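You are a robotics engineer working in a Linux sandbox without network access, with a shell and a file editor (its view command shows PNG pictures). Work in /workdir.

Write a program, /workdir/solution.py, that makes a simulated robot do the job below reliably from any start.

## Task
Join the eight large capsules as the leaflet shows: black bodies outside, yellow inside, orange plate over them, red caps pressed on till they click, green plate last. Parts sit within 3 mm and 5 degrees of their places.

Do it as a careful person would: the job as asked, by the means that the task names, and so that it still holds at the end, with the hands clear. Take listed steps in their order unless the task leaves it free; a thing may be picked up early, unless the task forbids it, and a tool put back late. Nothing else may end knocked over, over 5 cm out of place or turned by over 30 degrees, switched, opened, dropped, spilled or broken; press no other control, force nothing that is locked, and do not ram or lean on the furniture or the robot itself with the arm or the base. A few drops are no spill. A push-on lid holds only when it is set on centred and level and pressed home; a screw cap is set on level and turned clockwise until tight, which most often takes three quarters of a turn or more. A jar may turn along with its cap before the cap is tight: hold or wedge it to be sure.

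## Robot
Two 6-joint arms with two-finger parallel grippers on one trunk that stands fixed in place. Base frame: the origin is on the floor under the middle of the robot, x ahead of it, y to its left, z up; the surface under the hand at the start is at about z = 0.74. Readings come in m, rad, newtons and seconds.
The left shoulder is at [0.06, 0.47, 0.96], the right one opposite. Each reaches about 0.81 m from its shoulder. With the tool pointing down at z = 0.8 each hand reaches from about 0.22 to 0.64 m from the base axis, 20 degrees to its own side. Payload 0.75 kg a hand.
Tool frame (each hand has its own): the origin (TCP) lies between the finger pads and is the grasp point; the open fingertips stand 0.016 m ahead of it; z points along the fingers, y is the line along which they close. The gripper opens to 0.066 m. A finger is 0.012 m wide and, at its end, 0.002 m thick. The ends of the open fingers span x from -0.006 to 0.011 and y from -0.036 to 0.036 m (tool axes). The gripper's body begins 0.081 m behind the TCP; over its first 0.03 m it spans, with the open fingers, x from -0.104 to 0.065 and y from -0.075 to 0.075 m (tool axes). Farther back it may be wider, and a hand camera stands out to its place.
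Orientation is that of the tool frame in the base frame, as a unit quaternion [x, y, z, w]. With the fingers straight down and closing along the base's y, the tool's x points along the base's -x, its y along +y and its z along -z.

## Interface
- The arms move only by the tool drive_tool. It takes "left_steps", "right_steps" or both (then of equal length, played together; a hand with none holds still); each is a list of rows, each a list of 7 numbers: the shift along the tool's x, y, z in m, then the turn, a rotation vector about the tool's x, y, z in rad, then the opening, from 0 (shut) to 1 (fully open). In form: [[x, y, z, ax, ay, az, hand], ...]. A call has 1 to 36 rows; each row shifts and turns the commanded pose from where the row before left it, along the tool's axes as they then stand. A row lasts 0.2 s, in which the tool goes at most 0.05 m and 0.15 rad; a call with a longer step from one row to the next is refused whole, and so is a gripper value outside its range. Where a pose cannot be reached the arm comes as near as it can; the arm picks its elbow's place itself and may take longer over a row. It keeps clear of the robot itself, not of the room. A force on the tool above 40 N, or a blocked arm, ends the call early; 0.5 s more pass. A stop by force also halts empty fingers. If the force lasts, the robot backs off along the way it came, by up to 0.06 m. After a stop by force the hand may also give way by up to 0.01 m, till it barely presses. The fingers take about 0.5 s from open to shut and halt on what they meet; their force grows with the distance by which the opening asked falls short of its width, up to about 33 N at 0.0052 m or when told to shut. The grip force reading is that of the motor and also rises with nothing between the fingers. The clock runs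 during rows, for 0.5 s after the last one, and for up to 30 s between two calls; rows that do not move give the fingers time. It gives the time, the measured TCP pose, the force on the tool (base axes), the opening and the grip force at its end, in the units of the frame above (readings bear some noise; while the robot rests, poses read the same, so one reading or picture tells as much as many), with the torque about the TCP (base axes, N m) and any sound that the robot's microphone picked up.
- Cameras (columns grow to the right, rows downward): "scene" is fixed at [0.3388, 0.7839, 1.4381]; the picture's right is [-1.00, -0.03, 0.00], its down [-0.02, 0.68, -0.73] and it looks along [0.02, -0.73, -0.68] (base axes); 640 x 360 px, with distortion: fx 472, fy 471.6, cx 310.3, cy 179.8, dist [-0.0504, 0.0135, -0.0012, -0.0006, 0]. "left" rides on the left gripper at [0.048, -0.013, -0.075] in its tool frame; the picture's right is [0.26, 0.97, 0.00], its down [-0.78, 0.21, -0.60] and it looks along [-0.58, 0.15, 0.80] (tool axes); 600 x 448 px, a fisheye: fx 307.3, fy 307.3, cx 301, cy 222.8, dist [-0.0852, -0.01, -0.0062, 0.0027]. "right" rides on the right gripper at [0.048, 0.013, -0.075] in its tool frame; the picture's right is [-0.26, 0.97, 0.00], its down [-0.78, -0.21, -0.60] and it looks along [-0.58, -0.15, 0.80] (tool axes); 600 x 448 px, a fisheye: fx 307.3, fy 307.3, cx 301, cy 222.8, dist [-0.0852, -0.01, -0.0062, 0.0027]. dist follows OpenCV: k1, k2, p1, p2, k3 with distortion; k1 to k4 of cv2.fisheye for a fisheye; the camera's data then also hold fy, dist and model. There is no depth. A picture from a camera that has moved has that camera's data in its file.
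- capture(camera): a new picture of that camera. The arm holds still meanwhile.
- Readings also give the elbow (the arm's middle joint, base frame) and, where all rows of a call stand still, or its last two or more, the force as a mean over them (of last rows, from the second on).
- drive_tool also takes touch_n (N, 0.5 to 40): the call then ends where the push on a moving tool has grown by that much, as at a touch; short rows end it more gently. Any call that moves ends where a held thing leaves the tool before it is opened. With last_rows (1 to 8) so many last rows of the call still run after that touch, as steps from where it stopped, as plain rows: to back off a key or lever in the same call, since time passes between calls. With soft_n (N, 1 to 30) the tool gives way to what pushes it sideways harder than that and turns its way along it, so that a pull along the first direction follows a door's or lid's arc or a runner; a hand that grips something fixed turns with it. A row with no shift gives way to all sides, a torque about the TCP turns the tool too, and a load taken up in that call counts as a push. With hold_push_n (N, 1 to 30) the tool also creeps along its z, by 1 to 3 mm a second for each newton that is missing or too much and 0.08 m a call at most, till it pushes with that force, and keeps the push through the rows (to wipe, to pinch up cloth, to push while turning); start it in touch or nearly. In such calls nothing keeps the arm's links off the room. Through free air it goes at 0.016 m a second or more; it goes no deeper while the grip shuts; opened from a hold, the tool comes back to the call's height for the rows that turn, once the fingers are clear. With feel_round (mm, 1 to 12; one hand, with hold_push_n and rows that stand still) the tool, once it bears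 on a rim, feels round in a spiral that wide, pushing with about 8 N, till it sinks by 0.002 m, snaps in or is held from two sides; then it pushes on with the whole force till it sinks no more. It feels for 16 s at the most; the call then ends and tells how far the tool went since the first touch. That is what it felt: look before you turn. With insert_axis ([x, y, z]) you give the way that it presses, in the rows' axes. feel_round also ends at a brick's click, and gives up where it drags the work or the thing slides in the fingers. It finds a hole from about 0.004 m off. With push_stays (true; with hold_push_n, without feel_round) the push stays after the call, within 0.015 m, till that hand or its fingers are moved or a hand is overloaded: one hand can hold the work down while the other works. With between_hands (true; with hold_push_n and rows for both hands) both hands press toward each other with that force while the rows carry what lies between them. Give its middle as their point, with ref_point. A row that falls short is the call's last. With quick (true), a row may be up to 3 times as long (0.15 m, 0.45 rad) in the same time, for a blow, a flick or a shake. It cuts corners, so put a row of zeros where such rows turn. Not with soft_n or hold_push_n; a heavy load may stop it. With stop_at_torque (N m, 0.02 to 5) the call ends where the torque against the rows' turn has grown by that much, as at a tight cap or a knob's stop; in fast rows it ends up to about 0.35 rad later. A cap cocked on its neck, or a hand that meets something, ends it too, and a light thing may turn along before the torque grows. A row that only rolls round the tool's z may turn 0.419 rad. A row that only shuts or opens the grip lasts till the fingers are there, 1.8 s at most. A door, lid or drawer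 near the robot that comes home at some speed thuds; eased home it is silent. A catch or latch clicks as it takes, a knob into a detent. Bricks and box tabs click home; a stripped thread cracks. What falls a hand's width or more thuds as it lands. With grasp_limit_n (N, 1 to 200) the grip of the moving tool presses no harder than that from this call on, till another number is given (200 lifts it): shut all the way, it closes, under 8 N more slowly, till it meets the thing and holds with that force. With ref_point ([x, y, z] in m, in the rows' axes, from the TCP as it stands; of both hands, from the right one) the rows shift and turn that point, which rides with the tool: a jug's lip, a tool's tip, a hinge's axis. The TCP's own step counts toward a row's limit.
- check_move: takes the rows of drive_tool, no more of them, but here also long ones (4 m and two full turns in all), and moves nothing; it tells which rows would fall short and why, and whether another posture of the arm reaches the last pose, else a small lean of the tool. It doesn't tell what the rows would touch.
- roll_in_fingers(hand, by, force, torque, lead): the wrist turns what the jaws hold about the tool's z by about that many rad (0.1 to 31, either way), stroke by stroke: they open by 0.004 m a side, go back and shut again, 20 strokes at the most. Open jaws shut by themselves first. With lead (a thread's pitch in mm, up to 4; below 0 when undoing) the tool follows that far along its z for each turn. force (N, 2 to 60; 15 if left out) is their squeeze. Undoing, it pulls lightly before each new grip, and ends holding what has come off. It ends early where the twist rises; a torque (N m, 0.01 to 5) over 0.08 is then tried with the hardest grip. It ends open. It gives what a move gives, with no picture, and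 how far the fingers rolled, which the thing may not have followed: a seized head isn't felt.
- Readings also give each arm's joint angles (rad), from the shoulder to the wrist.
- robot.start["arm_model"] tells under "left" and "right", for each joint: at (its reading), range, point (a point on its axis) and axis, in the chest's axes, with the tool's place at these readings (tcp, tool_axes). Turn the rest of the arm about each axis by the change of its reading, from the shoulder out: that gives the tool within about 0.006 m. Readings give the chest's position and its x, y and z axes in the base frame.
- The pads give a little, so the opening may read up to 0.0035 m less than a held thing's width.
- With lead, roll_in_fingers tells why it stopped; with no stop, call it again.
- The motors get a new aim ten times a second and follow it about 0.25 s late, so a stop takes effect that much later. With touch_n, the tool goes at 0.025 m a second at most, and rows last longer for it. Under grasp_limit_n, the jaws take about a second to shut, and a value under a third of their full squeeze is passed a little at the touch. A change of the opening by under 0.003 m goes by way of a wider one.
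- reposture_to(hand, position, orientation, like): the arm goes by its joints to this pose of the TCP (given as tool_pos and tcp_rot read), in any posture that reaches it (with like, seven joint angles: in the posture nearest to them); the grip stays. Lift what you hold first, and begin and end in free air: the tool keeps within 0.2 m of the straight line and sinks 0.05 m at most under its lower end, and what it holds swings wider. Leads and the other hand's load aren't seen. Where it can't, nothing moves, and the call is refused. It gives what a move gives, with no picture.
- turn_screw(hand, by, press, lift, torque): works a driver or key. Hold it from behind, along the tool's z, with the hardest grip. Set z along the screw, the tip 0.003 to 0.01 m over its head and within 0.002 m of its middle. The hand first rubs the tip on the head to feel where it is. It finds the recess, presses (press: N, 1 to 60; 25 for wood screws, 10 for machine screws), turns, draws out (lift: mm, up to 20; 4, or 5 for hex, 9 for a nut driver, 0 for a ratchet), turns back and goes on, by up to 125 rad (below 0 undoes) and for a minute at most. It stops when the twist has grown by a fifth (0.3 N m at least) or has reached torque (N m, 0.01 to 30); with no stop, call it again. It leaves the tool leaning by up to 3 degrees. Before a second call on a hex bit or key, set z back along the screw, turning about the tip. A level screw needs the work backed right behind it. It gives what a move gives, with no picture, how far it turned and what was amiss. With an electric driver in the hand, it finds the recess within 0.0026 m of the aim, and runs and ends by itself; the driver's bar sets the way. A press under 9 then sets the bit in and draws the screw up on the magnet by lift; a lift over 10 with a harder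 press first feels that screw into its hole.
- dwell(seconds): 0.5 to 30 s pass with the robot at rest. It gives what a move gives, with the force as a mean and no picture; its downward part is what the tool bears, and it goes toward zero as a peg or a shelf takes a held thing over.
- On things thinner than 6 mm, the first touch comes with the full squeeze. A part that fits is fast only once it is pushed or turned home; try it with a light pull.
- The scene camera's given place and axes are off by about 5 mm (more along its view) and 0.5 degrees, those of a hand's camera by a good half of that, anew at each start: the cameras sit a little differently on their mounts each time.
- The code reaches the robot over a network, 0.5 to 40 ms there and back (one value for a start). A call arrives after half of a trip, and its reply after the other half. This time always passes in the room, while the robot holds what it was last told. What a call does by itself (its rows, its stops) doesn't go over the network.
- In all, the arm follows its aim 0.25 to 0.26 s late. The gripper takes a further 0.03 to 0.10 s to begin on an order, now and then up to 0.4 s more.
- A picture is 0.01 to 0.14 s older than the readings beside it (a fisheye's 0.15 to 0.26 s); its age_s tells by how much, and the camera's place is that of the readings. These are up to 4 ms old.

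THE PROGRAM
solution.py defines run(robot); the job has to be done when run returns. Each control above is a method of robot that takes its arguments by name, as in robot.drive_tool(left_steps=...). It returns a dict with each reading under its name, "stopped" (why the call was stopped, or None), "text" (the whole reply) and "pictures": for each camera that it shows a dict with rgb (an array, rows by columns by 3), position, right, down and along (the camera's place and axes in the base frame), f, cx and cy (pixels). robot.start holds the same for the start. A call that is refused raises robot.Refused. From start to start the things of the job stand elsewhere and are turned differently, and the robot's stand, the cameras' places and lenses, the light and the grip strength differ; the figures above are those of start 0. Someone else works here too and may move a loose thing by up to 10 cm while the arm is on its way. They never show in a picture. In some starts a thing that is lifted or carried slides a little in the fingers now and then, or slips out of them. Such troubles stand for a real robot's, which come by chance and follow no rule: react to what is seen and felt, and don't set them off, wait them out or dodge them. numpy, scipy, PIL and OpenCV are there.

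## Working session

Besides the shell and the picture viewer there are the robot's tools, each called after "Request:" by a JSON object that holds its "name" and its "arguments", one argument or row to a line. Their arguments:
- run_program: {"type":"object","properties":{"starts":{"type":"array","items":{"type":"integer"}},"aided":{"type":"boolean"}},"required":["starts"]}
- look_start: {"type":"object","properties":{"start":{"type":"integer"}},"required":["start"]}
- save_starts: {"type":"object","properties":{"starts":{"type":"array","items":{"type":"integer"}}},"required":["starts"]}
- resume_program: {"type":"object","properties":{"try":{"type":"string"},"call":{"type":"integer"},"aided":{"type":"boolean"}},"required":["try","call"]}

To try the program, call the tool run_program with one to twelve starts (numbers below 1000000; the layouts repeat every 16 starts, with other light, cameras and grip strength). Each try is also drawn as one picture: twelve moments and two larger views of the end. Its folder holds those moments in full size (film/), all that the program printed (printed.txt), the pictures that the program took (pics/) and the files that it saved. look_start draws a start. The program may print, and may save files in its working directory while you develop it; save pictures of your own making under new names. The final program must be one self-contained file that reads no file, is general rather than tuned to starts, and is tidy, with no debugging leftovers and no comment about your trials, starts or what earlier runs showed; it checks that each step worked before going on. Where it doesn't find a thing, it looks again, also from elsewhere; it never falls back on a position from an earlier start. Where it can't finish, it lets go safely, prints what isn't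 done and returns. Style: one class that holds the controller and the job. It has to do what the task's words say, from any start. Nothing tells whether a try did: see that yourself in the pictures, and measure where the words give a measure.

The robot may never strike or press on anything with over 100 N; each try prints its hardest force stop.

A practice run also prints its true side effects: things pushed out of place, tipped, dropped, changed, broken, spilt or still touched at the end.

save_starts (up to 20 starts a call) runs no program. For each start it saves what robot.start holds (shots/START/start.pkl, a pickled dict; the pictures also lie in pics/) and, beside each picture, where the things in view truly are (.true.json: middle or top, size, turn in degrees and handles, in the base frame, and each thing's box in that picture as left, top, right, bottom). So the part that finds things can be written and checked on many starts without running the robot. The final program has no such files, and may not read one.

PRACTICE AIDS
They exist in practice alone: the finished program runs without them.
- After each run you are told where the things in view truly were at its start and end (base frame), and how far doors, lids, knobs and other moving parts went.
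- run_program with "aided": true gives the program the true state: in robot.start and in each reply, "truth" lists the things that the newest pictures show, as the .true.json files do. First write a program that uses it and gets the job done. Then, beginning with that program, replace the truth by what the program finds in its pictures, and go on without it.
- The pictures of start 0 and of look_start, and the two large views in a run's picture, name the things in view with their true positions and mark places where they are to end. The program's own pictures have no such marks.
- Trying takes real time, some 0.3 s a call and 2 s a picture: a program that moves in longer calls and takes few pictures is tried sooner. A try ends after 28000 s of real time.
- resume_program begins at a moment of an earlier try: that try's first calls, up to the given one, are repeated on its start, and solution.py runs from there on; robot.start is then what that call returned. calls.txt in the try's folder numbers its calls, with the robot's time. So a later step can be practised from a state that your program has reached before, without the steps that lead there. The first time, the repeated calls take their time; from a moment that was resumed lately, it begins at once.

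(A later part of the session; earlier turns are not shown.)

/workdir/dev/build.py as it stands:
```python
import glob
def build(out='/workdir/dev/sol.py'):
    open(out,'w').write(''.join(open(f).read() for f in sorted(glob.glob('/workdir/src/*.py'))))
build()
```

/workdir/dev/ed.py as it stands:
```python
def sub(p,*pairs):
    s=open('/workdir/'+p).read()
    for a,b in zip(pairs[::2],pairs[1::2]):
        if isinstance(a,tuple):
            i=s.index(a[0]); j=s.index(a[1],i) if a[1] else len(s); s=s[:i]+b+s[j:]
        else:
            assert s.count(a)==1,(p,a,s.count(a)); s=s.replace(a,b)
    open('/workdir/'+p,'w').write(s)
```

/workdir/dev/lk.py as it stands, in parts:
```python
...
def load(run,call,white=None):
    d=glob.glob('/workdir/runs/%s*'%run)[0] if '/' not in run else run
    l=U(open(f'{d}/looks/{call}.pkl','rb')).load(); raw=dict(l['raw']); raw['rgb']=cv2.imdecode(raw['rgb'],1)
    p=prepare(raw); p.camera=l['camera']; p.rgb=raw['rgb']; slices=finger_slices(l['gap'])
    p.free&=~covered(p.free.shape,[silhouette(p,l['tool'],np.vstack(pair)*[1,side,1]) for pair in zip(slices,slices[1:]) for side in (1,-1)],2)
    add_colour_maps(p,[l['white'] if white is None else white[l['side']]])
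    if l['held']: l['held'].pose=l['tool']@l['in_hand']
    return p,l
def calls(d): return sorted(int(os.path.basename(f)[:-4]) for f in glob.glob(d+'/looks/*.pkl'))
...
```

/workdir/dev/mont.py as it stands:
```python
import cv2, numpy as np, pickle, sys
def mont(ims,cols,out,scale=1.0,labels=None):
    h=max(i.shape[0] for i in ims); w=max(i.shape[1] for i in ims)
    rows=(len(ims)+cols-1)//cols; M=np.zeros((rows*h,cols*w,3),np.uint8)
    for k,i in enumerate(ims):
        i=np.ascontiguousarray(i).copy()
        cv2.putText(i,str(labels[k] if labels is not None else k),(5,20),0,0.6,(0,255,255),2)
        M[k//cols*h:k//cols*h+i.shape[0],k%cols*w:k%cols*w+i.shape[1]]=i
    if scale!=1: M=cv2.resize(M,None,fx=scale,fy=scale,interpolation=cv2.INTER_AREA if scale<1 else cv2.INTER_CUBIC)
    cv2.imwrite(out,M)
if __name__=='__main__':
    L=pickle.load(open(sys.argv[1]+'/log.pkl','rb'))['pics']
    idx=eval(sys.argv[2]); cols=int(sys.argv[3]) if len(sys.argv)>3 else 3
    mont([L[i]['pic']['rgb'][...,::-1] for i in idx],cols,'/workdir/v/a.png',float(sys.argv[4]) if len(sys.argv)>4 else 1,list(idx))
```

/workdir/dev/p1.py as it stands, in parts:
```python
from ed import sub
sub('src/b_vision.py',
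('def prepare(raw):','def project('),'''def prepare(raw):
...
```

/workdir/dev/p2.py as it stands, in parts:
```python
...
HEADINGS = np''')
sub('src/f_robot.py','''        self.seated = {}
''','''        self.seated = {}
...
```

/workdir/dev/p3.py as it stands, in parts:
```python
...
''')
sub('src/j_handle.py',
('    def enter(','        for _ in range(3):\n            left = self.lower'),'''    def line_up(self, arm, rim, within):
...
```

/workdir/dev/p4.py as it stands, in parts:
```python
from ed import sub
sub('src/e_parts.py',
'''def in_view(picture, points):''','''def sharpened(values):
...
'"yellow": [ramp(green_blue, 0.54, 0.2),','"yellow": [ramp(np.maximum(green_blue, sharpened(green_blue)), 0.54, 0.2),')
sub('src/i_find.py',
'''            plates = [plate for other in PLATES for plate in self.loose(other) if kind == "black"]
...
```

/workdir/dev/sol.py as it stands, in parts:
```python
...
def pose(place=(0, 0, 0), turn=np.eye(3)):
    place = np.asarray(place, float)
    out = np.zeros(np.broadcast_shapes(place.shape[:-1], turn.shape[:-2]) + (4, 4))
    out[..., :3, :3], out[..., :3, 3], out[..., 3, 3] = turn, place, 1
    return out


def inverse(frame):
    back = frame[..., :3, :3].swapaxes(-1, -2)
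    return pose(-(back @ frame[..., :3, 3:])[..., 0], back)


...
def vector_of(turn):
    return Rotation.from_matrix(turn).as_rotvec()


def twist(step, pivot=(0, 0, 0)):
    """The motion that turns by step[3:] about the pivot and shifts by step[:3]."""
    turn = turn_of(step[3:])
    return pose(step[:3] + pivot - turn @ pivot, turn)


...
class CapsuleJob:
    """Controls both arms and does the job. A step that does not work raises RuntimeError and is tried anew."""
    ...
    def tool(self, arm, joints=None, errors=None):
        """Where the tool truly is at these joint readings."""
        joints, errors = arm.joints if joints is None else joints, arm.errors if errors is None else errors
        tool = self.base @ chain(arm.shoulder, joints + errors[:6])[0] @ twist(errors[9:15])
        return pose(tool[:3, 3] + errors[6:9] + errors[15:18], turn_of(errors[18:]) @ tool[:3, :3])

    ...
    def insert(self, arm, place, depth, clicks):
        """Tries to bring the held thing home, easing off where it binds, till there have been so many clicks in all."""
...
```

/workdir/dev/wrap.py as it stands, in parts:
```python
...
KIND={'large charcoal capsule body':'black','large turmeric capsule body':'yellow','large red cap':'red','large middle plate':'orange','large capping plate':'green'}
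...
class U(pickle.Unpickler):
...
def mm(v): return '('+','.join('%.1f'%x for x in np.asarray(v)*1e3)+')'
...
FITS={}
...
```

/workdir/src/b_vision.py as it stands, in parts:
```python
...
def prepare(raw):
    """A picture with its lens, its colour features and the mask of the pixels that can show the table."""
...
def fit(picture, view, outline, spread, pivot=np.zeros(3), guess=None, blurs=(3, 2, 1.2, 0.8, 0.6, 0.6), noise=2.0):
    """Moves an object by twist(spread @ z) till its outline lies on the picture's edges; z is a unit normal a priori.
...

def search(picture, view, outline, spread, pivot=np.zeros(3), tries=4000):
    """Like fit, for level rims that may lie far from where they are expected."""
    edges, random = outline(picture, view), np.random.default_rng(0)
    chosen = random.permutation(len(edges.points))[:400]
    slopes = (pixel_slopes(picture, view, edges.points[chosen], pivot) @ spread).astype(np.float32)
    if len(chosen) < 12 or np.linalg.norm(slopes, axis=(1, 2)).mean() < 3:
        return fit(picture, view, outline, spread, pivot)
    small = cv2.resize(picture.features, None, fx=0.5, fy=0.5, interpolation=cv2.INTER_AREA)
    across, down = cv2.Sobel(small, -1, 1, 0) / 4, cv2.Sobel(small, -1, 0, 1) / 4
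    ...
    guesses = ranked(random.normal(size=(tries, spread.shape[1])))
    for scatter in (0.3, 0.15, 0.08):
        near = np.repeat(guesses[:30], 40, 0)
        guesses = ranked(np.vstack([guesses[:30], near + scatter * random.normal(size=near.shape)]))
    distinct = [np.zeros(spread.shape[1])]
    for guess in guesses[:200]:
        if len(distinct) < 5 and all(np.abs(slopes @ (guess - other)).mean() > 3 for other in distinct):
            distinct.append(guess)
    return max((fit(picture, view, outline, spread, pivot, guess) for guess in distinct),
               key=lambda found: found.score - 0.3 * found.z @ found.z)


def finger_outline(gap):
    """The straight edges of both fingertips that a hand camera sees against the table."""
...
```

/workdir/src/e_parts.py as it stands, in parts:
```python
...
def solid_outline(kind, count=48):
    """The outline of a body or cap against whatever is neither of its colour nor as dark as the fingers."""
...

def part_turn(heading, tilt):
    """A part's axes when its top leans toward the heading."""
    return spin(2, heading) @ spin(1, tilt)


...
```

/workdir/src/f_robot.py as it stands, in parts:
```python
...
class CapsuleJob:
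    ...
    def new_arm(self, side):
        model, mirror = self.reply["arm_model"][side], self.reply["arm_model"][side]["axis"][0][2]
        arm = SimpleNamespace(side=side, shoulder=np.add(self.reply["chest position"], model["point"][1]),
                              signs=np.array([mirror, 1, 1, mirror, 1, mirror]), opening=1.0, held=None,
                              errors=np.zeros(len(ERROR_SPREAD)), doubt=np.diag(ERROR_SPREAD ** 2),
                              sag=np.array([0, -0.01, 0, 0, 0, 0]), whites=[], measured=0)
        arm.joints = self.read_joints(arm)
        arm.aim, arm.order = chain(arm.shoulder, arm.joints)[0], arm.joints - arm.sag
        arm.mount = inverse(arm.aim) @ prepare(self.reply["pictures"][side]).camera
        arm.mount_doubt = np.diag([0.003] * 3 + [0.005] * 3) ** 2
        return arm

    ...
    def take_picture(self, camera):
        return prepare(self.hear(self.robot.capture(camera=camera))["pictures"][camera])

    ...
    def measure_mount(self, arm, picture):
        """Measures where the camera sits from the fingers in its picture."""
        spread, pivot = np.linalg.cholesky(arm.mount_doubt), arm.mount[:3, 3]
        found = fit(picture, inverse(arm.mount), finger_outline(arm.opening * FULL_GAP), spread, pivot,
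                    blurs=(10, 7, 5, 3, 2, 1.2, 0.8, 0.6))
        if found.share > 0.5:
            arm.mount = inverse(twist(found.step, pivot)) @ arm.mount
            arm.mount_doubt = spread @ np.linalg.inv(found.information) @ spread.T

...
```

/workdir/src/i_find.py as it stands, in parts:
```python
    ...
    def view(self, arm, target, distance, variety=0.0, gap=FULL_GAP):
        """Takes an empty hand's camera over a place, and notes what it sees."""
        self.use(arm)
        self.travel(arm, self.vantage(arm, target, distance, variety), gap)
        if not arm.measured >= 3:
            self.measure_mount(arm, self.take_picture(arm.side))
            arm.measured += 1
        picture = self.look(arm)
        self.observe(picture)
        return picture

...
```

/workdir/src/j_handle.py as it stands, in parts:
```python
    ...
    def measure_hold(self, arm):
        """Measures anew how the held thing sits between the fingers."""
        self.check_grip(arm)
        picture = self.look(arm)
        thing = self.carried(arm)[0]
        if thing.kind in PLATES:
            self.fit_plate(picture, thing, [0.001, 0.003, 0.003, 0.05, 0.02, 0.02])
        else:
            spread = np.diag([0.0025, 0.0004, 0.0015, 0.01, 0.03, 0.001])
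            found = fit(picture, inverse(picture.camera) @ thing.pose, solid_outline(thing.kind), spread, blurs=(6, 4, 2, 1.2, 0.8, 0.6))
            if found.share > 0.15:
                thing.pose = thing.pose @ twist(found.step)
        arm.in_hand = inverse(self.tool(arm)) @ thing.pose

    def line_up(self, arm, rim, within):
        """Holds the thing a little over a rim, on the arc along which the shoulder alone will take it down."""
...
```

View /workdir/v/a.png

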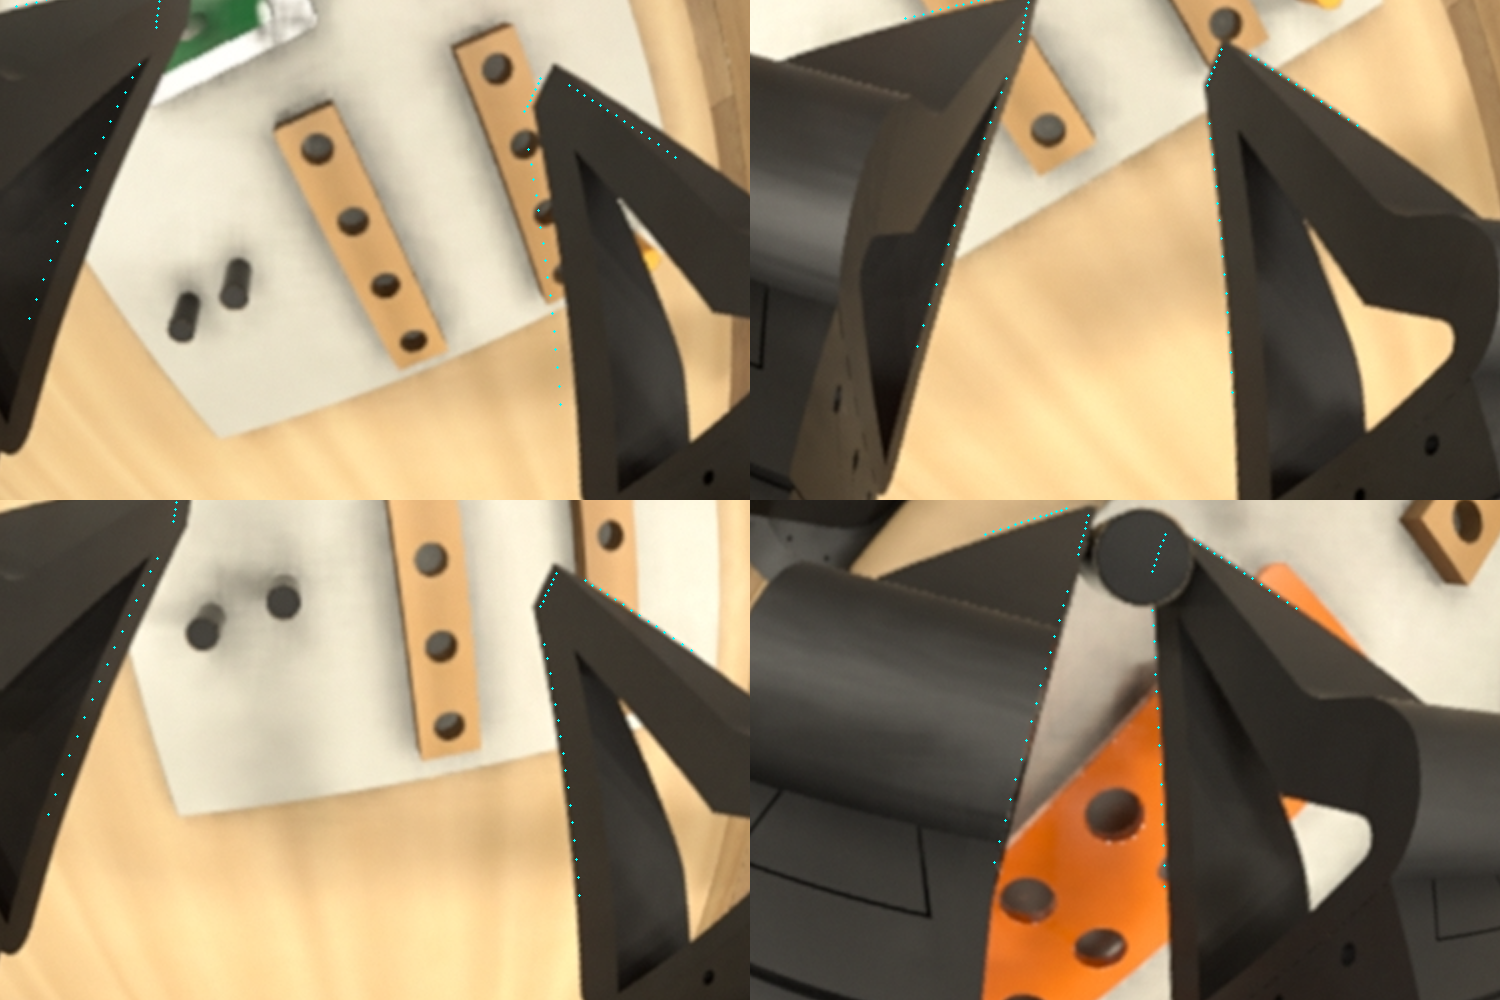

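Request:
{"name": "save_starts", "arguments": {
  "starts": [1000,1001,1002,1003,1004,1005,1006,1007,1008,1009,1010,1011,1012,1013,1014,1015,1016,1017,1018,1019]
}}

```text
shots/1000: start.pkl, pics/000_scene.true.json, pics/000_right.true.json, pics/000_left.true.json
shots/1001: start.pkl, pics/000_scene.true.json, pics/000_right.true.json, pics/000_left.true.json
shots/1002: start.pkl, pics/000_scene.true.json, pics/000_right.true.json, pics/000_left.true.json
shots/1003: start.pkl, pics/000_scene.true.json, pics/000_right.true.json, pics/000_left.true.json
shots/1004: start.pkl, pics/000_scene.true.json, pics/000_right.true.json, pics/000_left.true.json
shots/1005: start.pkl, pics/000_scene.true.json, pics/000_right.true.json, pics/000_left.true.json
shots/1006: start.pkl, pics/000_scene.true.json, pics/000_right.true.json, pics/000_left.true.json
shots/1007: start.pkl, pics/000_scene.true.json, pics/000_right.true.json, pics/000_left.true.json
shots/1008: start.pkl, pics/000_scene.true.json, pics/000_right.true.json, pics/000_left.true.json
shots/1009: start.pkl, pics/000_scene.true.json, pics/000_right.true.json, pics/000_left.true.json
shots/1010: start.pkl, pics/000_scene.true.json, pics/000_right.true.json, pics/000_left.true.json
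shots/1011: start.pkl, pics/000_scene.true.json, pics/000_right.true.json, pics/000_left.true.json
shots/1012: start.pkl, pics/000_scene.true.json, pics/000_right.true.json, pics/000_left.true.json
shots/1013: start.pkl, pics/000_scene.true.json, pics/000_right.true.json, pics/000_left.true.json
shots/1014: start.pkl, pics/000_scene.true.json, pics/000_right.true.json, pics/000_left.true.json
shots/1015: start.pkl, pics/000_scene.true.json, pics/000_right.true.json, pics/000_left.true.json
shots/1016: start.pkl, pics/000_scene.true.json, pics/000_right.true.json, pics/000_left.true.json
shots/1017: start.pkl, pics/000_scene.true.json, pics/000_right.true.json, pics/000_left.true.json
shots/1018: start.pkl, pics/000_scene.true.json, pics/000_right.true.json, pics/000_left.true.json
shots/1019: start.pkl, pics/000_scene.true.json, pics/000_right.true.json, pics/000_left.true.json
```

```bash
cd /workdir && cat dev/off.py; ls shots | tr '\n' ' '
```

```text
import build, pickle, glob, time, sys
from sol import *
from mont import mont
np.set_printoptions(suppress=True,linewidth=200,precision=1)
class Fake:
    def __init__(s,n): s.start=pickle.load(open(f'/workdir/shots/{n%16}/start.pkl','rb'))
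    def capture(s,camera): return dict(pictures={camera:s.cur['pic']})
def load(d):
    n=int(d.split('start')[-1]); D=pickle.load(open(d+'/log.pkl','rb')); rb=Fake(n); job=CapsuleJob(rb)
    def at(l):
        rb.cur=l; job.reply=l['r']
        for a in job.arms: job.note_joints(a)
    return D,job,at
def replay(d,verbose=False):
    D,job,at=load(d); L=D['pics']; at(L[0]); sp=job.take_picture('scene'); assert job.place_fixture(sp,0.008); out=[]
    if verbose: print(d[-8:],'O err',(inverse(job.base)[:3,3]-D['O'])*1e3,'yaw',round(job.base[1,0]*57.3,1),int(sp.found.score),round(sp.found.share,2))
    for arm in job.arms:
        ls=[l for l in L if l['cam']==arm.side]; sh=[]
        for l,g in zip(ls,(1,.5,.22)):
            arm.opening=round(l['r'][arm.side+'_finger_gap']/0.066/0.02)*0.02; sh.append(job.measure_mount(arm,prepare(l['pic'])))
        inn=[];sc=[]
        for l in ls[4::-1]+ls[5:]:
            at(l); p=job.look(arm); inn.append(p.found.step); sc.append(int(p.found.score)*(1 if p.placed else -1)); p.l=l; p.arm=arm; p.O=D['O']; p.tool=job.tool(arm); out.append(p)
        inn=np.array(inn)
        if verbose: print('  ',arm.side[0],np.array(sh)*100,'mount',arm.mount[:3,3]*1e3,'dq',np.degrees(arm.errors[:6]),'sh',arm.errors[6:9]*1e3,'tool',arm.errors[9:15]*1e3,'\n      inn',np.linalg.norm(inn[:,:3],axis=1)*1e3,sc)
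    return out,sp
if __name__=='__main__':
    t=time.time()
    for d in sorted(glob.glob('/workdir/runs/005_start*')): replay(d,True)
    print(time.time()-t)
0 1 10 1000 1001 1002 1003 1004 1005 1006 1007 1008 1009 1010 1011 1012 1013 1014 1015 1016 1017 1018 1019 11 12 13 14 15 2 3 4 5 6 7 8 9 
```

```bash
cd /workdir && python - <<'E'
import sys; sys.path.insert(0,'dev')
from ed import sub
sub('src/b_vision.py','''def search(picture''','''def best_fit(picture, view, outline, spread, pivot, guesses, **options):
    """The best of the fits that begin at these guesses."""
    return max((fit(picture, view, outline, spread, pivot, guess, **options) for guess in guesses),
               key=lambda found: found.score - 0.3 * found.z @ found.z)


def lattice(*axes):
    return np.stack(np.meshgrid(*axes), -1).reshape(-1, len(axes)).astype(float)


def search(picture''','''    return max((fit(picture, view, outline, spread, pivot, guess) for guess in distinct),
               key=lambda found: found.score - 0.3 * found.z @ found.z)
''','''    return best_fit(picture, view, outline, spread, pivot, distinct)
''')
E
cd dev && cat > e22.py <<'E'
from lk import *
for n in sorted(int(d.split('/')[-1]) for d in glob.glob('/workdir/shots/*')):
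    rb=SimpleNamespace(start=pickle.load(open(f'/workdir/shots/{n}/start.pkl','rb'))); job=CapsuleJob(rb); o='%4d'%n
    for arm in job.arms:
        p=prepare(rb.start['pictures'][arm.side]); spread, pivot = np.linalg.cholesky(arm.mount_doubt), arm.mount[:3, 3]
        a=sol.fit(p,inverse(arm.mount),finger_outline(FULL_GAP),spread,pivot,blurs=(10, 7, 5, 3, 2, 1.2, 0.8, 0.6)); t=time.time()
        g=(-1.5,0,1.5); b=best_fit(p,inverse(arm.mount),finger_outline(FULL_GAP),spread,pivot,lattice(g,g,g,0,0,0),blurs=(6,4,2.5,1.5,0.8,0.6))
        o+=' | %.2f %.2f %s %s'%(a.share,b.share,mm(b.step[:3]),'DIFF' if np.linalg.norm(a.step[:3]-b.step[:3])>.0005 else '')
    print(o,'%.1f'%(time.time()-t))
E
python e22.py
```

```text
   0 | 0.94 0.94 (0.7,-0.1,-1.1)  | 0.79 0.80 (1.4,0.1,1.6)  0.1
   1 | 0.86 0.86 (-0.4,-0.7,2.5)  | 0.84 0.84 (2.7,1.5,-1.0)  0.1
   2 | 0.77 0.77 (-3.1,0.7,5.4)  | 0.81 0.82 (-1.7,-1.4,-3.0)  0.1
   3 | 0.52 0.72 (-0.8,4.2,5.8) DIFF | 0.75 0.75 (1.4,1.5,3.1)  0.1
   4 | 0.77 0.77 (-1.3,0.2,4.2)  | 0.85 0.85 (-0.5,0.4,1.5)  0.1
   5 | 0.82 0.82 (-0.8,-0.8,-3.8)  | 0.81 0.80 (2.7,-2.2,0.3)  0.1
   6 | 0.42 0.80 (-3.8,-3.6,4.8) DIFF | 0.84 0.84 (3.4,-1.8,-2.8)  0.1
   7 | 0.79 0.80 (1.2,-3.3,1.8)  | 0.78 0.78 (-0.9,-1.2,1.6)  0.1
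   8 | 0.86 0.86 (3.3,1.1,3.3)  | 0.33 0.72 (-0.8,-2.8,-0.5) DIFF 0.1
   9 | 0.81 0.82 (1.5,1.4,3.4)  | 0.88 0.89 (0.7,-0.8,2.4)  0.1
  10 | 0.78 0.78 (-4.7,-0.0,5.4)  | 0.88 0.88 (-2.6,-0.2,1.1)  0.1
  11 | 0.84 0.84 (-0.1,-1.0,-0.3)  | 0.46 0.81 (-1.9,-1.4,0.8) DIFF 0.1
  12 | 0.74 0.74 (2.4,1.9,-3.0)  | 0.36 0.85 (-1.8,-1.9,-5.9) DIFF 0.1
  13 | 0.82 0.82 (1.2,1.1,3.0)  | 0.88 0.88 (4.1,0.6,-1.7)  0.1
  14 | 0.88 0.88 (2.3,-2.3,-5.0)  | 0.85 0.85 (-0.0,3.1,-1.5)  0.1
  15 | 0.43 0.75 (-7.5,-0.2,0.6) DIFF | 0.82 0.82 (0.8,1.9,-2.9)  0.1
1000 | 0.87 0.88 (3.1,-0.8,0.6)  | 0.91 0.91 (-2.7,-0.3,4.2)  0.1
1001 | 0.79 0.79 (3.1,-0.5,0.0)  | 0.49 0.88 (-0.3,-3.1,2.3) DIFF 0.1
1002 | 0.41 0.46 (-1.7,4.6,-3.5) DIFF | 0.85 0.85 (2.7,-2.1,-4.3)  0.1
1003 | 0.77 0.77 (3.1,-0.1,5.4)  | 0.77 0.78 (4.5,0.5,-2.0)  0.1
1004 | 0.52 0.76 (-4.1,0.9,9.5) DIFF | 0.80 0.80 (1.8,2.6,2.0)  0.1
1005 | 0.26 0.53 (-0.2,3.1,-2.6) DIFF | 0.85 0.86 (3.6,0.1,-6.8)  0.1
1006 | 0.88 0.88 (5.0,-2.6,-1.7)  | 0.79 0.79 (3.6,-3.0,-2.5)  0.1
1007 | 0.83 0.83 (0.4,-0.2,0.6)  | 0.84 0.84 (2.1,0.5,-4.0)  0.1
1008 | 0.84 0.84 (-1.6,-2.0,5.8)  | 0.82 0.82 (-1.5,1.6,2.4)  0.1
1009 | 0.42 0.76 (-1.6,-2.1,5.7) DIFF | 0.87 0.87 (0.4,1.8,0.4)  0.1
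1010 | 0.72 0.73 (5.4,-0.3,-0.7)  | 0.54 0.81 (-3.4,-2.7,4.1) DIFF 0.1
1011 | 0.47 0.58 (-2.0,1.4,1.7) DIFF | 0.54 0.54 (-2.7,1.8,-0.7)  0.1
1012 | 0.78 0.79 (0.5,-1.5,3.6)  | 0.79 0.79 (-0.2,2.6,-1.5)  0.1
1013 | 0.86 0.86 (-2.1,0.9,-0.4)  | 0.77 0.77 (1.9,2.1,-1.3)  0.1
1014 | 0.79 0.79 (-0.1,1.8,4.2)  | 0.66 0.66 (-0.2,-0.9,3.9)  0.1
1015 | 0.80 0.80 (4.5,-3.2,1.0)  | 0.72 0.73 (0.9,-1.3,2.3)  0.1
1016 | 0.79 0.79 (-1.1,-1.1,1.0)  | 0.51 0.89 (-0.4,-4.0,1.3) DIFF 0.1
1017 | 0.72 0.72 (3.0,-0.0,-5.9)  | 0.84 0.84 (-3.1,0.4,4.1)  0.1
1018 | 0.74 0.74 (0.2,0.0,1.6)  | 0.88 0.88 (1.5,-1.7,0.9)  0.1
1019 | 0.30 0.80 (-4.8,-0.6,4.2) DIFF | 0.82 0.82 (0.3,0.6,0.6)  0.1
```

```bash
cd /workdir/dev && cat > e23.py <<'E'
from lk import *
ims=[]
for n,k in ((1002,0),(1005,0),(1011,0),(1011,1)):
    rb=SimpleNamespace(start=pickle.load(open(f'/workdir/shots/{n}/start.pkl','rb'))); job=CapsuleJob(rb); arm=job.arms[k]
    p=prepare(rb.start['pictures'][arm.side]); spread, pivot = np.linalg.cholesky(arm.mount_doubt), arm.mount[:3, 3]
    g=np.arange(-3,3.1,1.0); b=best_fit(p,inverse(arm.mount),finger_outline(FULL_GAP),spread,pivot,lattice(g,g,g,0,0,0),blurs=(6,4,2.5,1.5,0.8,0.6))
    print(n,b.share,mm(b.step))
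    e=finger_outline(FULL_GAP)(p,inverse(arm.mount)@twist(b.step,pivot)); im=rb.start['pictures'][arm.side]['rgb'].copy()
    for q in e.pixels: cv2.circle(im,tuple(np.rint(q).astype(int).tolist()),1,(0,255,255),-1)
    ims.append(im[100:])
cv2.imwrite('/workdir/v/a.png',np.vstack([np.hstack(ims[i:i+2]) for i in range(0,len(ims),2)])[...,::-1])
E
python e23.py
```

```text
1002 0.458177560581245 (-1.7,4.6,-3.5,-0.3,-0.8,-1.8)
1005 0.5374320117637659 (-0.2,3.1,-2.7,2.1,-0.7,-4.6)
1011 0.5827895832767293 (-2.0,1.4,1.7,-1.2,0.4,0.8)
1011 0.5413001762435805 (-2.7,1.8,-0.7,0.1,-0.3,-0.4)
```

View /workdir/v/a.png

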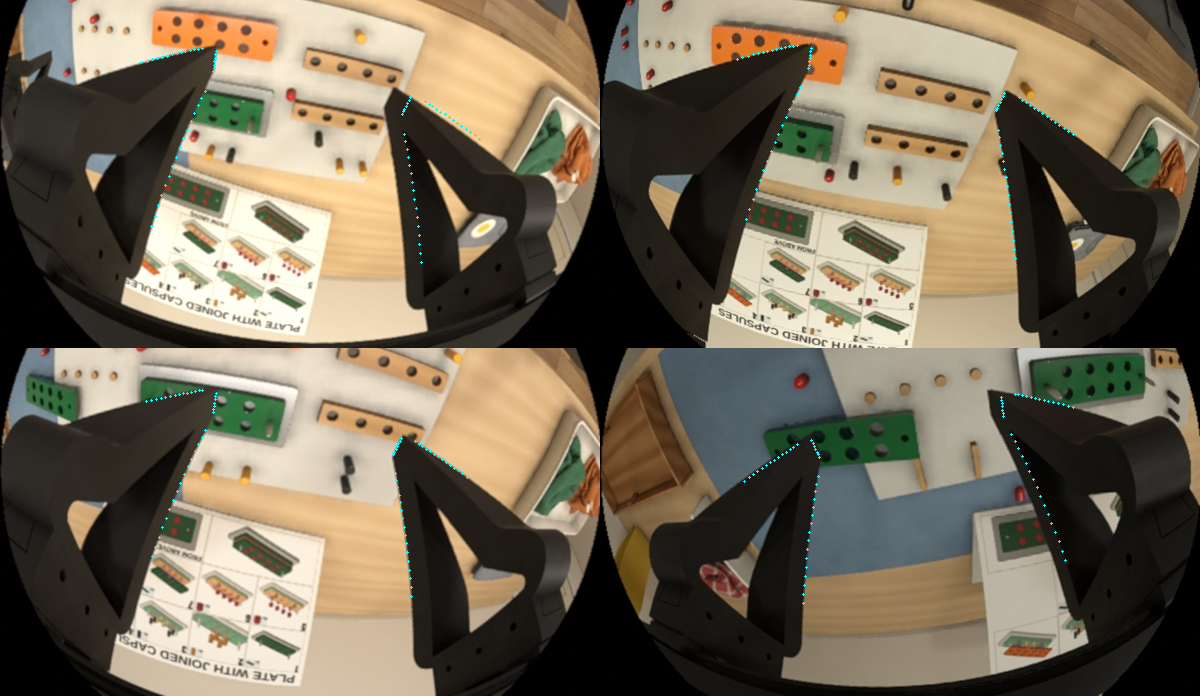

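```bash
cd /workdir/dev && cat > e23.py <<'E'
from lk import *
for n,k in ((1002,0),(1005,0),(1011,0),(1011,1)):
    rb=SimpleNamespace(start=pickle.load(open(f'/workdir/shots/{n}/start.pkl','rb'))); job=CapsuleJob(rb); arm=job.arms[k]
    p=prepare(rb.start['pictures'][arm.side]); spread, pivot = np.linalg.cholesky(arm.mount_doubt), arm.mount[:3, 3]
    print(n,rb.start[arm.side+'_finger_gap'],p.focal)
    g=np.arange(-4,4.1,1.0); R=[sol.fit(p,inverse(arm.mount),finger_outline(FULL_GAP),spread,pivot,z,blurs=(2.5,1.5,0.8,0.6)) for z in lattice(g,g,g,0,0,0)]
    R.sort(key=lambda f:-f.score); seen=[]
    for f in R:
        if all(np.linalg.norm(f.step[:3]-s)>.002 for s in seen) and len(seen)<3: seen.append(f.step[:3]); print('   %.2f %.1f'%(f.share,f.z@f.z),mm(f.step))
E
python e23.py
```

```text
1002 0.0657 [307.3 307.3]
   0.46 4.2 (-1.7,4.6,-3.5,-0.3,-0.8,-1.7)
   0.41 1.9 (-3.7,0.4,1.7,0.5,-0.7,-0.2)
   0.41 2.4 (-4.4,0.4,-1.4,0.8,-1.0,-0.5)
1005 0.0659 [307.3 307.3]
   0.55 3.0 (-0.1,3.1,-2.8,2.2,-0.8,-4.5)
   0.52 2.2 (-0.9,4.2,-0.1,-0.6,-0.7,-0.8)
   0.30 1.4 (-2.7,-1.6,-1.6,0.7,-0.7,-0.0)
1011 0.0661 [307.3 307.3]
   0.59 1.2 (-2.0,1.5,1.8,-1.4,0.4,1.2)
   0.54 0.2 (-1.2,0.5,-0.3,-0.4,0.1,0.1)
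   0.47 1.5 (0.4,-1.1,-3.5,-0.1,-0.7,0.6)
1011 0.0661 [307.3 307.3]
   0.54 1.3 (-2.7,1.8,-0.7,0.1,-0.3,-0.4)
   0.53 9.2 (-5.0,-0.8,7.3,1.3,0.6,-3.0)
   0.42 1.6 (-0.2,-2.5,-2.8,0.9,-0.5,0.8)
```

```bash
cd /workdir/dev && cat > e23.py <<'E'
from lk import *
rng=np.random.default_rng(0)
for n,k in ((1002,0),(1005,0),(1011,0),(1011,1),(1014,1),(0,0)):
    rb=SimpleNamespace(start=pickle.load(open(f'/workdir/shots/{n}/start.pkl','rb'))); job=CapsuleJob(rb); arm=job.arms[k]
    p=prepare(rb.start['pictures'][arm.side]); spread, pivot = np.diag([.01]*3+[.03]*3), arm.mount[:3, 3]
    print(n,mm(arm.mount[:3,3]),mm(vector_of(arm.mount[:3,:3])),p.centre,p.lens*1e3,rb.start['pictures'][arm.side].get('age_s'))
    R=[sol.fit(p,inverse(arm.mount),finger_outline(FULL_GAP),spread,pivot,z,blurs=(6,4,2.5,1.5,0.8,0.6)) for z in rng.normal(size=(600,6))*[.8,.8,.8,.4,.4,.4]]
    R.sort(key=lambda f:-f.score); seen=[]
    for f in R:
        if all(np.linalg.norm(f.step[:3]-s)>.002 for s in seen) and len(seen)<2: seen.append(f.step[:3]); print('   %.2f %.1f'%(f.share,f.z@f.z),mm(f.step))
E
python e23.py
```

```text
1002 (46.8,-11.9,-73.5) (-544.5,-420.6,1264.6) [301.  222.8] [-85.2 -10.   -6.2   2.7] 0.215
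   0.88 1.2 (-6.6,3.0,7.8,7.5,-1.5,-4.9)
   0.66 1.2 (-4.9,-1.3,0.7,4.5,1.0,-28.1)
1005 (48.4,-11.6,-74.1) (-545.4,-420.4,1260.5) [301.  222.8] [-85.2 -10.   -6.2   2.7] 0.177
   0.87 0.3 (0.3,3.5,-2.8,8.3,-5.9,-5.4)
   0.67 5.7 (7.1,3.9,-22.0,10.9,-6.7,5.7)
1011 (47.3,-13.8,-74.2) (-544.6,-418.3,1262.5) [301.  222.8] [-85.2 -10.   -6.2   2.7] 0.215
   0.76 0.2 (-1.9,1.7,2.3,-4.5,0.7,6.5)
   0.63 0.7 (-0.3,-2.9,-4.8,-8.3,4.2,-15.3)
1011 (47.7,12.6,-74.6) (-448.8,-581.3,1758.7) [301.  222.8] [-85.2 -10.   -6.2   2.7] 0.214
   0.78 0.9 (-5.2,-1.4,7.4,-0.8,3.8,-8.1)
   0.65 0.6 (-3.1,3.5,0.3,6.7,2.1,15.9)
1014 (48.3,13.1,-74.5) (-450.3,-583.6,1760.1) [301.  222.8] [-85.2 -10.   -6.2   2.7] 0.192
   0.82 0.2 (-0.0,-1.1,4.2,-5.8,-2.8,3.6)
   0.65 0.9 (1.8,3.5,-3.2,-1.0,-1.5,23.9)
0 (48.6,-11.7,-74.4) (-546.9,-418.0,1263.9) [301.  222.8] [-85.2 -10.   -6.2   2.7] 0.195
   0.95 0.0 (0.7,-0.2,-1.1,-0.5,0.9,-0.6)
   0.60 1.8 (2.6,-5.0,-8.9,-4.0,2.8,-24.1)
```

```bash
cd /workdir/dev && cat > e22.py <<'E'
from lk import *
rng=np.random.default_rng(0); out=[];S=[]
for n in sorted(int(d.split('/')[-1]) for d in glob.glob('/workdir/shots/*')):
    rb=SimpleNamespace(start=pickle.load(open(f'/workdir/shots/{n}/start.pkl','rb'))); job=CapsuleJob(rb)
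    for arm in job.arms:
        p=prepare(rb.start['pictures'][arm.side]); spread, pivot = np.diag([.004]*3+[.006]*3), arm.mount[:3, 3]
        g=(-1.5,0,1.5); b=best_fit(p,inverse(arm.mount),finger_outline(FULL_GAP),spread,pivot,lattice(g,g,g,0,0,0),blurs=(6,4,2.5,1.5,1,0.8,0.6),noise=.6)
        a=best_fit(p,inverse(arm.mount),finger_outline(FULL_GAP),spread,pivot,rng.normal(size=(150,6))*1.2,blurs=(6,4,2.5,1.5,1,0.8,0.6),noise=.6)
        out.append('%d'%(b.share*100)+('(%d %d)'%(n,a.share*100) if np.linalg.norm(a.step[:3]-b.step[:3])>.0007 else '')); S.append(b.step)
print(' '.join(out)); print(np.mean(S,0)*1e3,np.std(S,0)*1e3,np.abs(S).max(0)*1e3)
E
python e22.py
```

```text
94 81 89 90 86 84 79 77 87 88 89 81 83 86 86 82 89 90 88 89 90 90 88 83 77 90 90 91 90 88 84 91 87 95 88 92 87 89 83 85 92 89 86 90 91 83 86 87 91 88 87 88 82 88 76 77 89 91 90 90 82 81 90 72 84 92 85 90 77 90 84 84
[ 0.2 -0.2  1.1  0.8 -0.6  0.5] [2.7 1.8 3.5 3.1 2.2 3.1] [ 7.3  4.4 10.   8.   8.1  7.9]
```

```bash
cd /workdir && python - <<'E'
import sys; sys.path.insert(0,'dev')
from ed import sub
sub('src/f_robot.py',('''        found = fit(picture, inverse(arm.mount), finger_outline''','''            arm.mount = inverse(twist'''),'''        found = best_fit(picture, inverse(arm.mount), finger_outline(arm.opening * FULL_GAP), spread, pivot,
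                         lattice(*[(-1.5, 0, 1.5)] * 3, 0, 0, 0), blurs=(6, 4, 2.5, 1.5, 1, 0.8, 0.6), noise=0.6)
        if found.share > 0.65:
            arm.measured += 1
''','np.diag([0.003] * 3 + [0.005] * 3) ** 2','np.diag([0.004] * 3 + [0.006] * 3) ** 2')
sub('src/i_find.py','''        if not arm.measured >= 3:
            self.measure_mount(arm, self.take_picture(arm.side))
            arm.measured += 1
''','''        if arm.measured < 3:
            self.measure_mount(arm, self.take_picture(arm.side))
''')
E
cd dev && cat > e24.py <<'E'
"""in-hand fit evaluation: shifts the belief and sees whether the fit comes back to truth"""
from lk import *
from multiprocessing import Pool
def cases():
    out=[]
    for d in sorted(glob.glob('/workdir/runs/02[0-5]*')):
        if not os.path.isdir(d+'/looks'): continue
        for c in calls(d):
            l=U(open(f'{d}/looks/{c}.pkl','rb')).load()
            if l['caller']=='measure_hold' and l['held'].kind in PARTS and 'white' in l:
                est=l['tool']@l['in_hand']; T=[t for t in l['truth'] or [] if KIND.get(t['name'])==l['held'].kind and np.linalg.norm(t['centre']-l['O']-est[:3,3])<.015]
                if T: out.append((d,c,l['held'].kind,T[0]['centre']-l['O'],T[0]['tilt']))
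    return out
if __name__=='__main__':
    C=cases(); pickle.dump(C,open('/workdir/dev/holds.pkl','wb'))
    import collections; print(collections.Counter((d[-11:],k) for d,c,k,_,_ in C))
E
python e24.py
```

```text
Counter({('024_start14', 'red'): 132, ('/024_start5', 'red'): 92, ('022_start12', 'red'): 47, ('/024_start4', 'red'): 40, ('/024_start3', 'red'): 23, ('/021_start0', 'red'): 21, ('022_start12', 'yellow'): 18, ('/024_start4', 'yellow'): 16, ('022_start13', 'black'): 15, ('024_start13', 'black'): 15, ('022_start13', 'yellow'): 14, ('/024_start3', 'black'): 14, ('/021_start0', 'black'): 12, ('022_start12', 'black'): 12, ('/022_start5', 'yellow'): 12, ('024_start10', 'yellow'): 12, ('024_start13', 'yellow'): 12, ('024_start14', 'yellow'): 12, ('024_start14', 'black'): 12, ('/024_start3', 'yellow'): 12, ('/024_start4', 'black'): 12, ('/024_start5', 'yellow'): 12, ('/024_start5', 'black'): 12, ('/020_start0', 'yellow'): 9, ('/022_start5', 'black'): 9, ('/021_start0', 'yellow'): 3, ('022_start13', 'red'): 3, ('024_start10', 'red'): 3})
```

```bash
cd /workdir && python - <<'E'
import sys; sys.path.insert(0,'dev')
from ed import sub
sub('src/e_parts.py','''def part_turn(''','''def fit_held(picture, kind, frame):
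    """The pose of a part between the fingers, which close along its y; it may have slid far from where it was."""
    view, outline, blurs = inverse(picture.camera) @ frame, solid_outline(kind), (4, 2, 1.2, 0.8, 0.6)
    near = fit(picture, view, outline, np.diag([0.0025, 0.0006, 0.0015, 0.01, 0.03, 0.001]), blurs=blurs)
    far = best_fit(picture, view, outline, np.diag([0.004, 0.0006, 0.006, 0.01, 0.03, 0.001]), np.zeros(3),
                   lattice((-1, 0, 1), 0, (-1.2, 0, 1.2), 0, 0, 0), blurs=blurs, noise=1.0)
    found = far if far.score > 1.25 * near.score + 2 else near
    return frame @ twist(found.step) if found.share > 0.13 else frame


def part_turn(''')
sub('src/j_handle.py',('''            spread = np.diag([0.0025, 0.0004''','''        arm.in_hand = inverse(self.tool(arm)) @ thing.pose

    def line_up'''),'''            thing.pose = fit_held(picture, thing.kind, thing.pose)
''')
E
cd dev && cat > e25.py <<'E'
from lk import *
from multiprocessing import Pool
C=[c for c in pickle.load(open('/workdir/dev/holds.pkl','rb')) if not(c[0].endswith('start3') or c[0].endswith('022_start12'))]
rng=np.random.default_rng(0)
def one(c):
    d,call,kind,true,tilt=c; p,l=load(d,call); f0=l['held'].pose; t=time.time()
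    a=fit_held(p,kind,f0); t=time.time()-t; n=FITS['fit_held']
    sl=f0[:3,:3].T@l['tool'][:3,2]; out=[f0[:3,:3].T@(true-f0[:3,3]),f0[:3,:3].T@(true-a[:3,3])]
    for s in (-0.007*sl,np.array([0,0,.007]),np.array([0.003,0,-.006])):
        b=fit_held(p,kind,a@pose(s)); out.append(a[:3,:3].T@(b[:3,3]-a[:3,3]))
    return np.array(out)*1e3,t,n.share
for kind in PARTS:
    cs=[c for c in C if c[2]==kind]; cs=[cs[i] for i in rng.permutation(len(cs))[:60]]
    with Pool(2) as P_: R=P_.map(one,cs)
    E=np.array([r[0] for r in R]); print(kind,len(cs),'t %.2f'%np.mean([r[1] for r in R]),'share',np.percentile([r[2] for r in R],[5,25,50])*100)
    for k,name in enumerate(('before','after','slid z','slid down','up')): print('  ',name,'med',np.median(E[:,k],0),'p90',np.percentile(np.abs(E[:,k]),90,0),'max',np.abs(E[:,k]).max(0))
    print('  worst',[(cs[i][0][-11:],cs[i][1],E[i,1].round(1).tolist()) for i in np.argsort(-np.linalg.norm(E[:,1],axis=1))[:4]])
E
python e25.py
```

```text
yellow 60 t 0.04 share [16.1 25.8 32.1]
   before med [ 0.1 -0.1 -0. ] p90 [0.9 0.8 1.2] max [2.1 1.3 1.9]
   after med [ 0.1 -0.1 -0.4] p90 [0.7 0.9 1.6] max [1.1 1.3 4.2]
   slid z med [ 0.1 -0.   0.3] p90 [0.2 0.2 2.2] max [3.5 0.6 6.2]
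   slid down med [ 0.  -0.   0.4] p90 [0.2 0.2 2.3] max [0.7 0.6 7. ]
   up med [ 0.1  0.  -0.2] p90 [0.2 0.1 1.2] max [3.  0.4 6. ]
  worst [('024_start10', 168, [0.3, 0.1, -4.2]), ('/024_start4', 81, [-0.1, -1.2, -2.5]), ('022_start13', 149, [-0.8, -1.3, 1.5]), ('/020_start0', 102, [-0.1, 0.1, -2.1])]
black 60 t 0.04 share [21.7 28.2 33.2]
   before med [-0.2 -0.1 -0.2] p90 [1.1 0.9 1.1] max [1.5 1.5 2. ]
   after med [ 0.1 -0.1 -0.4] p90 [0.7 0.9 1.8] max [1.5 1.7 2.7]
   slid z med [ 0.1 -0.   0.7] p90 [0.5 0.3 2.4] max [3.5 0.5 6.1]
   slid down med [-0.  -0.   0.7] p90 [0.4 0.3 2.2] max [1.5 0.4 7. ]
   up med [ 0.  -0.   0.1] p90 [0.2 0.2 1.2] max [1.6 0.5 3.1]
  worst [('/022_start5', 214, [0.4, 0.6, -2.7]), ('/024_start4', 244, [-0.9, -0.1, -2.3]), ('/024_start4', 312, [-0.4, -0.3, -2.4]), ('024_start13', 223, [-0.6, -1.7, -1.4])]
red 60 t 0.04 share [ 6.3 17.  40.6]
   before med [ 0.2 -0.4  1.5] p90 [1.8 0.9 8.6] max [ 2.8  1.2 10.1]
   after med [ 0.  -0.4  1.3] p90 [1.2 0.9 2. ] max [1.9 1.2 5.4]
   slid z med [ 0.  -0.   0.1] p90 [0.1 0.1 0.7] max [4.5 0.1 5.4]
   slid down med [ 0.  -0.   0.1] p90 [0.1 0.1 0.7] max [0.5 0.2 7. ]
   up med [-0.   0.  -0.1] p90 [0.1 0.1 0.8] max [3.  0.2 6. ]
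  worst [('/024_start5', 604, [0.9, -0.9, 5.4]), ('/024_start4', 680, [-1.0, -0.9, 3.9]), ('/024_start5', 343, [0.0, -0.9, 2.7]), ('024_start14', 1179, [-0.2, -0.2, 2.5])]
```

```bash
cd /workdir && sed -n 1,12p runs/024_start13/dev.log | cut -c1-260; sed -n 418,428p runs/024_start3/dev.log | cut -c1-160;  sed -n 492,502p runs/024_start3/dev.log | cut -c1-160; sed -n 186,208p runs/024_start14/dev.log | cut -c1-160; cd dev; python lk.py 024_start13 41,44 2 && cp ../v/a.png ../v/b.png && python lk.py 024_start3 731,788 2 && python -c "
import cv2,numpy as np
cv2.imwrite('/workdir/v/a.png',np.vstack([cv2.imread('/workdir/v/b.png'),cv2.imread('/workdir/v/a.png')]))"
```

```text
  38    83 base err (0.7,1.6,-0.0) things o(-128, -4) g(56, -344) y(-63, -140) y(-190, 85) b(-221, 154) b(42, 136) r(-55, -269) r(-68, -13) r(74, 100) r(-182, -209) r(-131, -383) r(-101, -379) r(-195, -361) r(-214, -186) y(-145, 349) b(58, 293) b(-5, 375) y(38
  38    83 EARLY red
  40    88   inspect (74.2,99.9,762.2) lead 0.28 true-est(-0.2,0.1,-0.2) tilt 0/0
  40    88   route left cost 4.5 via (-160.0,188.0,762.2) pitch 35
  42    96   confirm sc 1.00 moved (0.0,0.0,0.0) true-est(-0.2,0.1,-0.2) tilt 0/0
  44    98    look sc 3 sh 0.05 step (-0.1,0.0,-0.0)
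  44    98   confirm sc 0.12 moved (0.0,0.0,0.0) true-est(-0.2,0.1,-0.2) tilt 0/0
  44    98 SETBACK bring_out the red part has moved
  45   100 STEP 0 yellow
  48   112   inspect (-61.1,-139.7,769.0) lead 1.53 true-est(0.1,-0.3,0.0) tilt 0/0
  48   112   route right cost 0.1 final pitch -25
  50   115   confirm sc 1.02 moved (0.1,0.1,0.0) true-est(0.0,-0.5,0.0) tilt 0/0
   #727 ['stops so far: 1, the hardest at 40 N']
   #728 ['stops so far: 1, the hardest at 40 N']
 729  1343   inspect (-135.6,-88.4,761.3) lead 0.54 true-est(0.6,-0.6,-0.3) tilt 117/116
 729  1343   route right cost 4.7 via (-136.0,-88.0,764.0) pitch 61
   #730 ['stops so far: 1, the hardest at 40 N']
 731  1354   confirm sc 0.21 moved (0.0,0.0,0.0) true-est(0.6,-0.6,-0.3) tilt 117/116
 731  1354 SETBACK do_step the red part has moved
   #732 ['stops so far: 1, the hardest at 40 N']
 732  1356 STEP 12 red
   #733 ['stops so far: 1, the hardest at 40 N']
 734  1361   inspect (-222.4,-45.8,750.2) lead 0.75 true-est(-0.6,-0.2,-0.2) tilt 180/180
 783  1459   route left cost 4.9 via (-88.0,104.0,764.0) pitch 56
   #784 ['stops so far: 1, the hardest at 40 N']
   #785 ['stops so far: 1, the hardest at 40 N']
 786  1476   confirm sc 0.70 moved (0.0,0.0,0.0) true-est(-0.1,-0.4,-0.3) tilt 117/116
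   #787 ['stops so far: 1, the hardest at 40 N']
 788  1479   confirm sc 0.23 moved (0.0,0.0,0.0) true-est(-0.1,-0.4,-0.3) tilt 117/116
 788  1479 SETBACK do_step the red part has moved
   #789 ['stops so far: 1, the hardest at 40 N']
   #790 ['stops so far: 1, the hardest at 40 N']
   #791 ['stops so far: 1, the hardest at 40 N']
 459   738   hold gap 15.5 sc 24 sh 0.51 chg (0.0,0.0,-0.0) [-0. -0. -0.] true-est(-0.9,0.3,-0.3) tilt 1/0
 464   744   settle n 5 (-0.2,-0.3,-0.6)
 471   752   lower left -0.1 click (0.0,-0.6,15.6)2 (-0.2,0.1,12.4)2 (-0.6,0.5,7.9)3 (-0.5,-0.2,2.1)2 (0.3,-1.7,1.6)2 (1.1,-0.2,1.9)2 (1.8,-1.5,-0.1)5
 475   756   seated true-est(0.0,0.0,0.5) tilt 0/0
 475   756 STEP 12 red
 479   775   inspect (-232.8,-147.4,749.3) lead 0.53 true-est(87.8,-125.6,12.7) tilt 0/116
 479   775   route right cost 5.7 via (-160.0,-100.0,761.3) pitch -26
 481   783   confirm sc 1.60 moved (0.1,-0.1,0.0) true-est(87.7,-125.5,12.7) tilt 0/116
 483   785    look sc 5 sh 0.48 step (-0.0,-0.0,-0.0)
 483   785   confirm sc 1.38 moved (-0.2,-0.2,0.0) true-est(87.9,-125.3,12.7) tilt 0/116
 485   788   settle n 2 (0.8,0.9,-0.3)
 489   792    look sc 9 sh 0.83 step (0.2,-0.0,0.1)
 489   792   hold gap 15.7 sc 13 sh 0.28 chg (-0.7,-0.1,-1.0) [ 0.  -0.1 -0. ] true-est(86.9,-124.7,-47.1) tilt 0/116
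 489   792 SETBACK do_step the red part sits badly in the hand
 491   794    look sc 9 sh 0.84 step (0.1,-0.0,0.0)
 491   794   hold gap 15.7 sc 13 sh 0.29 chg (-0.0,-0.1,-0.1) [ 0.  -0.1  0. ] true-est(86.9,-124.6,-47.2) tilt 0/116
 491   794 SETBACK set_aside the red part sits badly in the hand
 497   806 STEP 12 red
 497   806 SETBACK do_step the right camera cannot get over that place
 498   807 STEP 12 red
 500   810   inspect (-31.9,-292.1,762.2) lead 0.27 true-est(-0.1,0.1,-0.2) tilt 0/0
 500   810   route right cost 3.0 via (-160.0,-64.0,762.2) pitch -25
 502   815   confirm sc 0.81 moved (-0.2,-0.0,0.0) true-est(0.1,0.1,-0.2) tilt 0/0Traceback (most recent call last):
  File "/workdir/dev/lk.py", line 33, in <module>
    p,l=load(a[1],c.strip('n')); im=draw(p,l,sc,over='n' not in c)
        ~~~~^^^^^^^^^^^^^^^^^^^
  File "/workdir/dev/lk.py", line 7, in load
    l=U(open(f'{d}/looks/{call}.pkl','rb')).load(); raw=dict(l['raw']); raw['rgb']=cv2.imdecode(raw['rgb'],1)
        ~~~~^^^^^^^^^^^^^^^^^^^^^^^^^^^^^^
FileNotFoundError: [Errno 2] No such file or directory: '/workdir/runs/024_start13/looks/41.pkl'
```

View /workdir/v/a.png

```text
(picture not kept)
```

```bash
cd /workdir/dev; python lk.py 024_start13 42,44 2 && cp ../v/a.png ../v/b.png && python lk.py 024_start3 731,788 2 && cp ../v/a.png ../v/c.png && python lk.py 024_start14 479,489 2 && python -c "
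import cv2,numpy as np
cv2.imwrite('/workdir/v/a.png',np.vstack([cv2.imread('/workdir/v/%s.png'%n)[30:400] for n in 'bca']))"; sed -n 405,417p ../runs/024_start3/dev.log | cut -c1-200
```

```text
   #717 ['stops so far: 1, the hardest at 40 N']
 718  1324    look sc 0 sh 0.05 step (0.3,-0.0,0.2)
 718  1324   hold gap 15.2 sc 7 sh 0.17 chg (-0.1,0.0,-0.0) [-0. -0. -0.] true-est(-0.2,-0.7,0.3) tilt 115/116
   #719 ['stops so far: 1, the hardest at 40 N']
 720  1329   hold gap 15.2 sc 13 sh 0.28 chg (-0.4,0.0,0.2) [-0.   0.1 -0. ] true-est(-1.4,-0.2,-0.6) tilt 116/117
   #721 ['stops so far: 1, the hardest at 40 N']
 722  1331   hold gap 15.2 sc 11 sh 0.23 chg (0.0,0.0,0.2) [-0.  0. -0.] true-est(-1.4,-0.8,-0.0) tilt 116/117
 722  1331   settle n 0 (-0.5,0.5,0.8)
   #723 ['stops so far: 1, the hardest at 40 N']
   #724 ['stops so far: 1, the hardest at 40 N']
 724  1334   lower left 2.4  (1.9,-1.9,3.5)3 (2.3,-0.7,2.4)3
   #725 ['stops so far: 1, the hardest at 40 N']
   #726 ['stops so far: 1, the hardest at 40 N']
```

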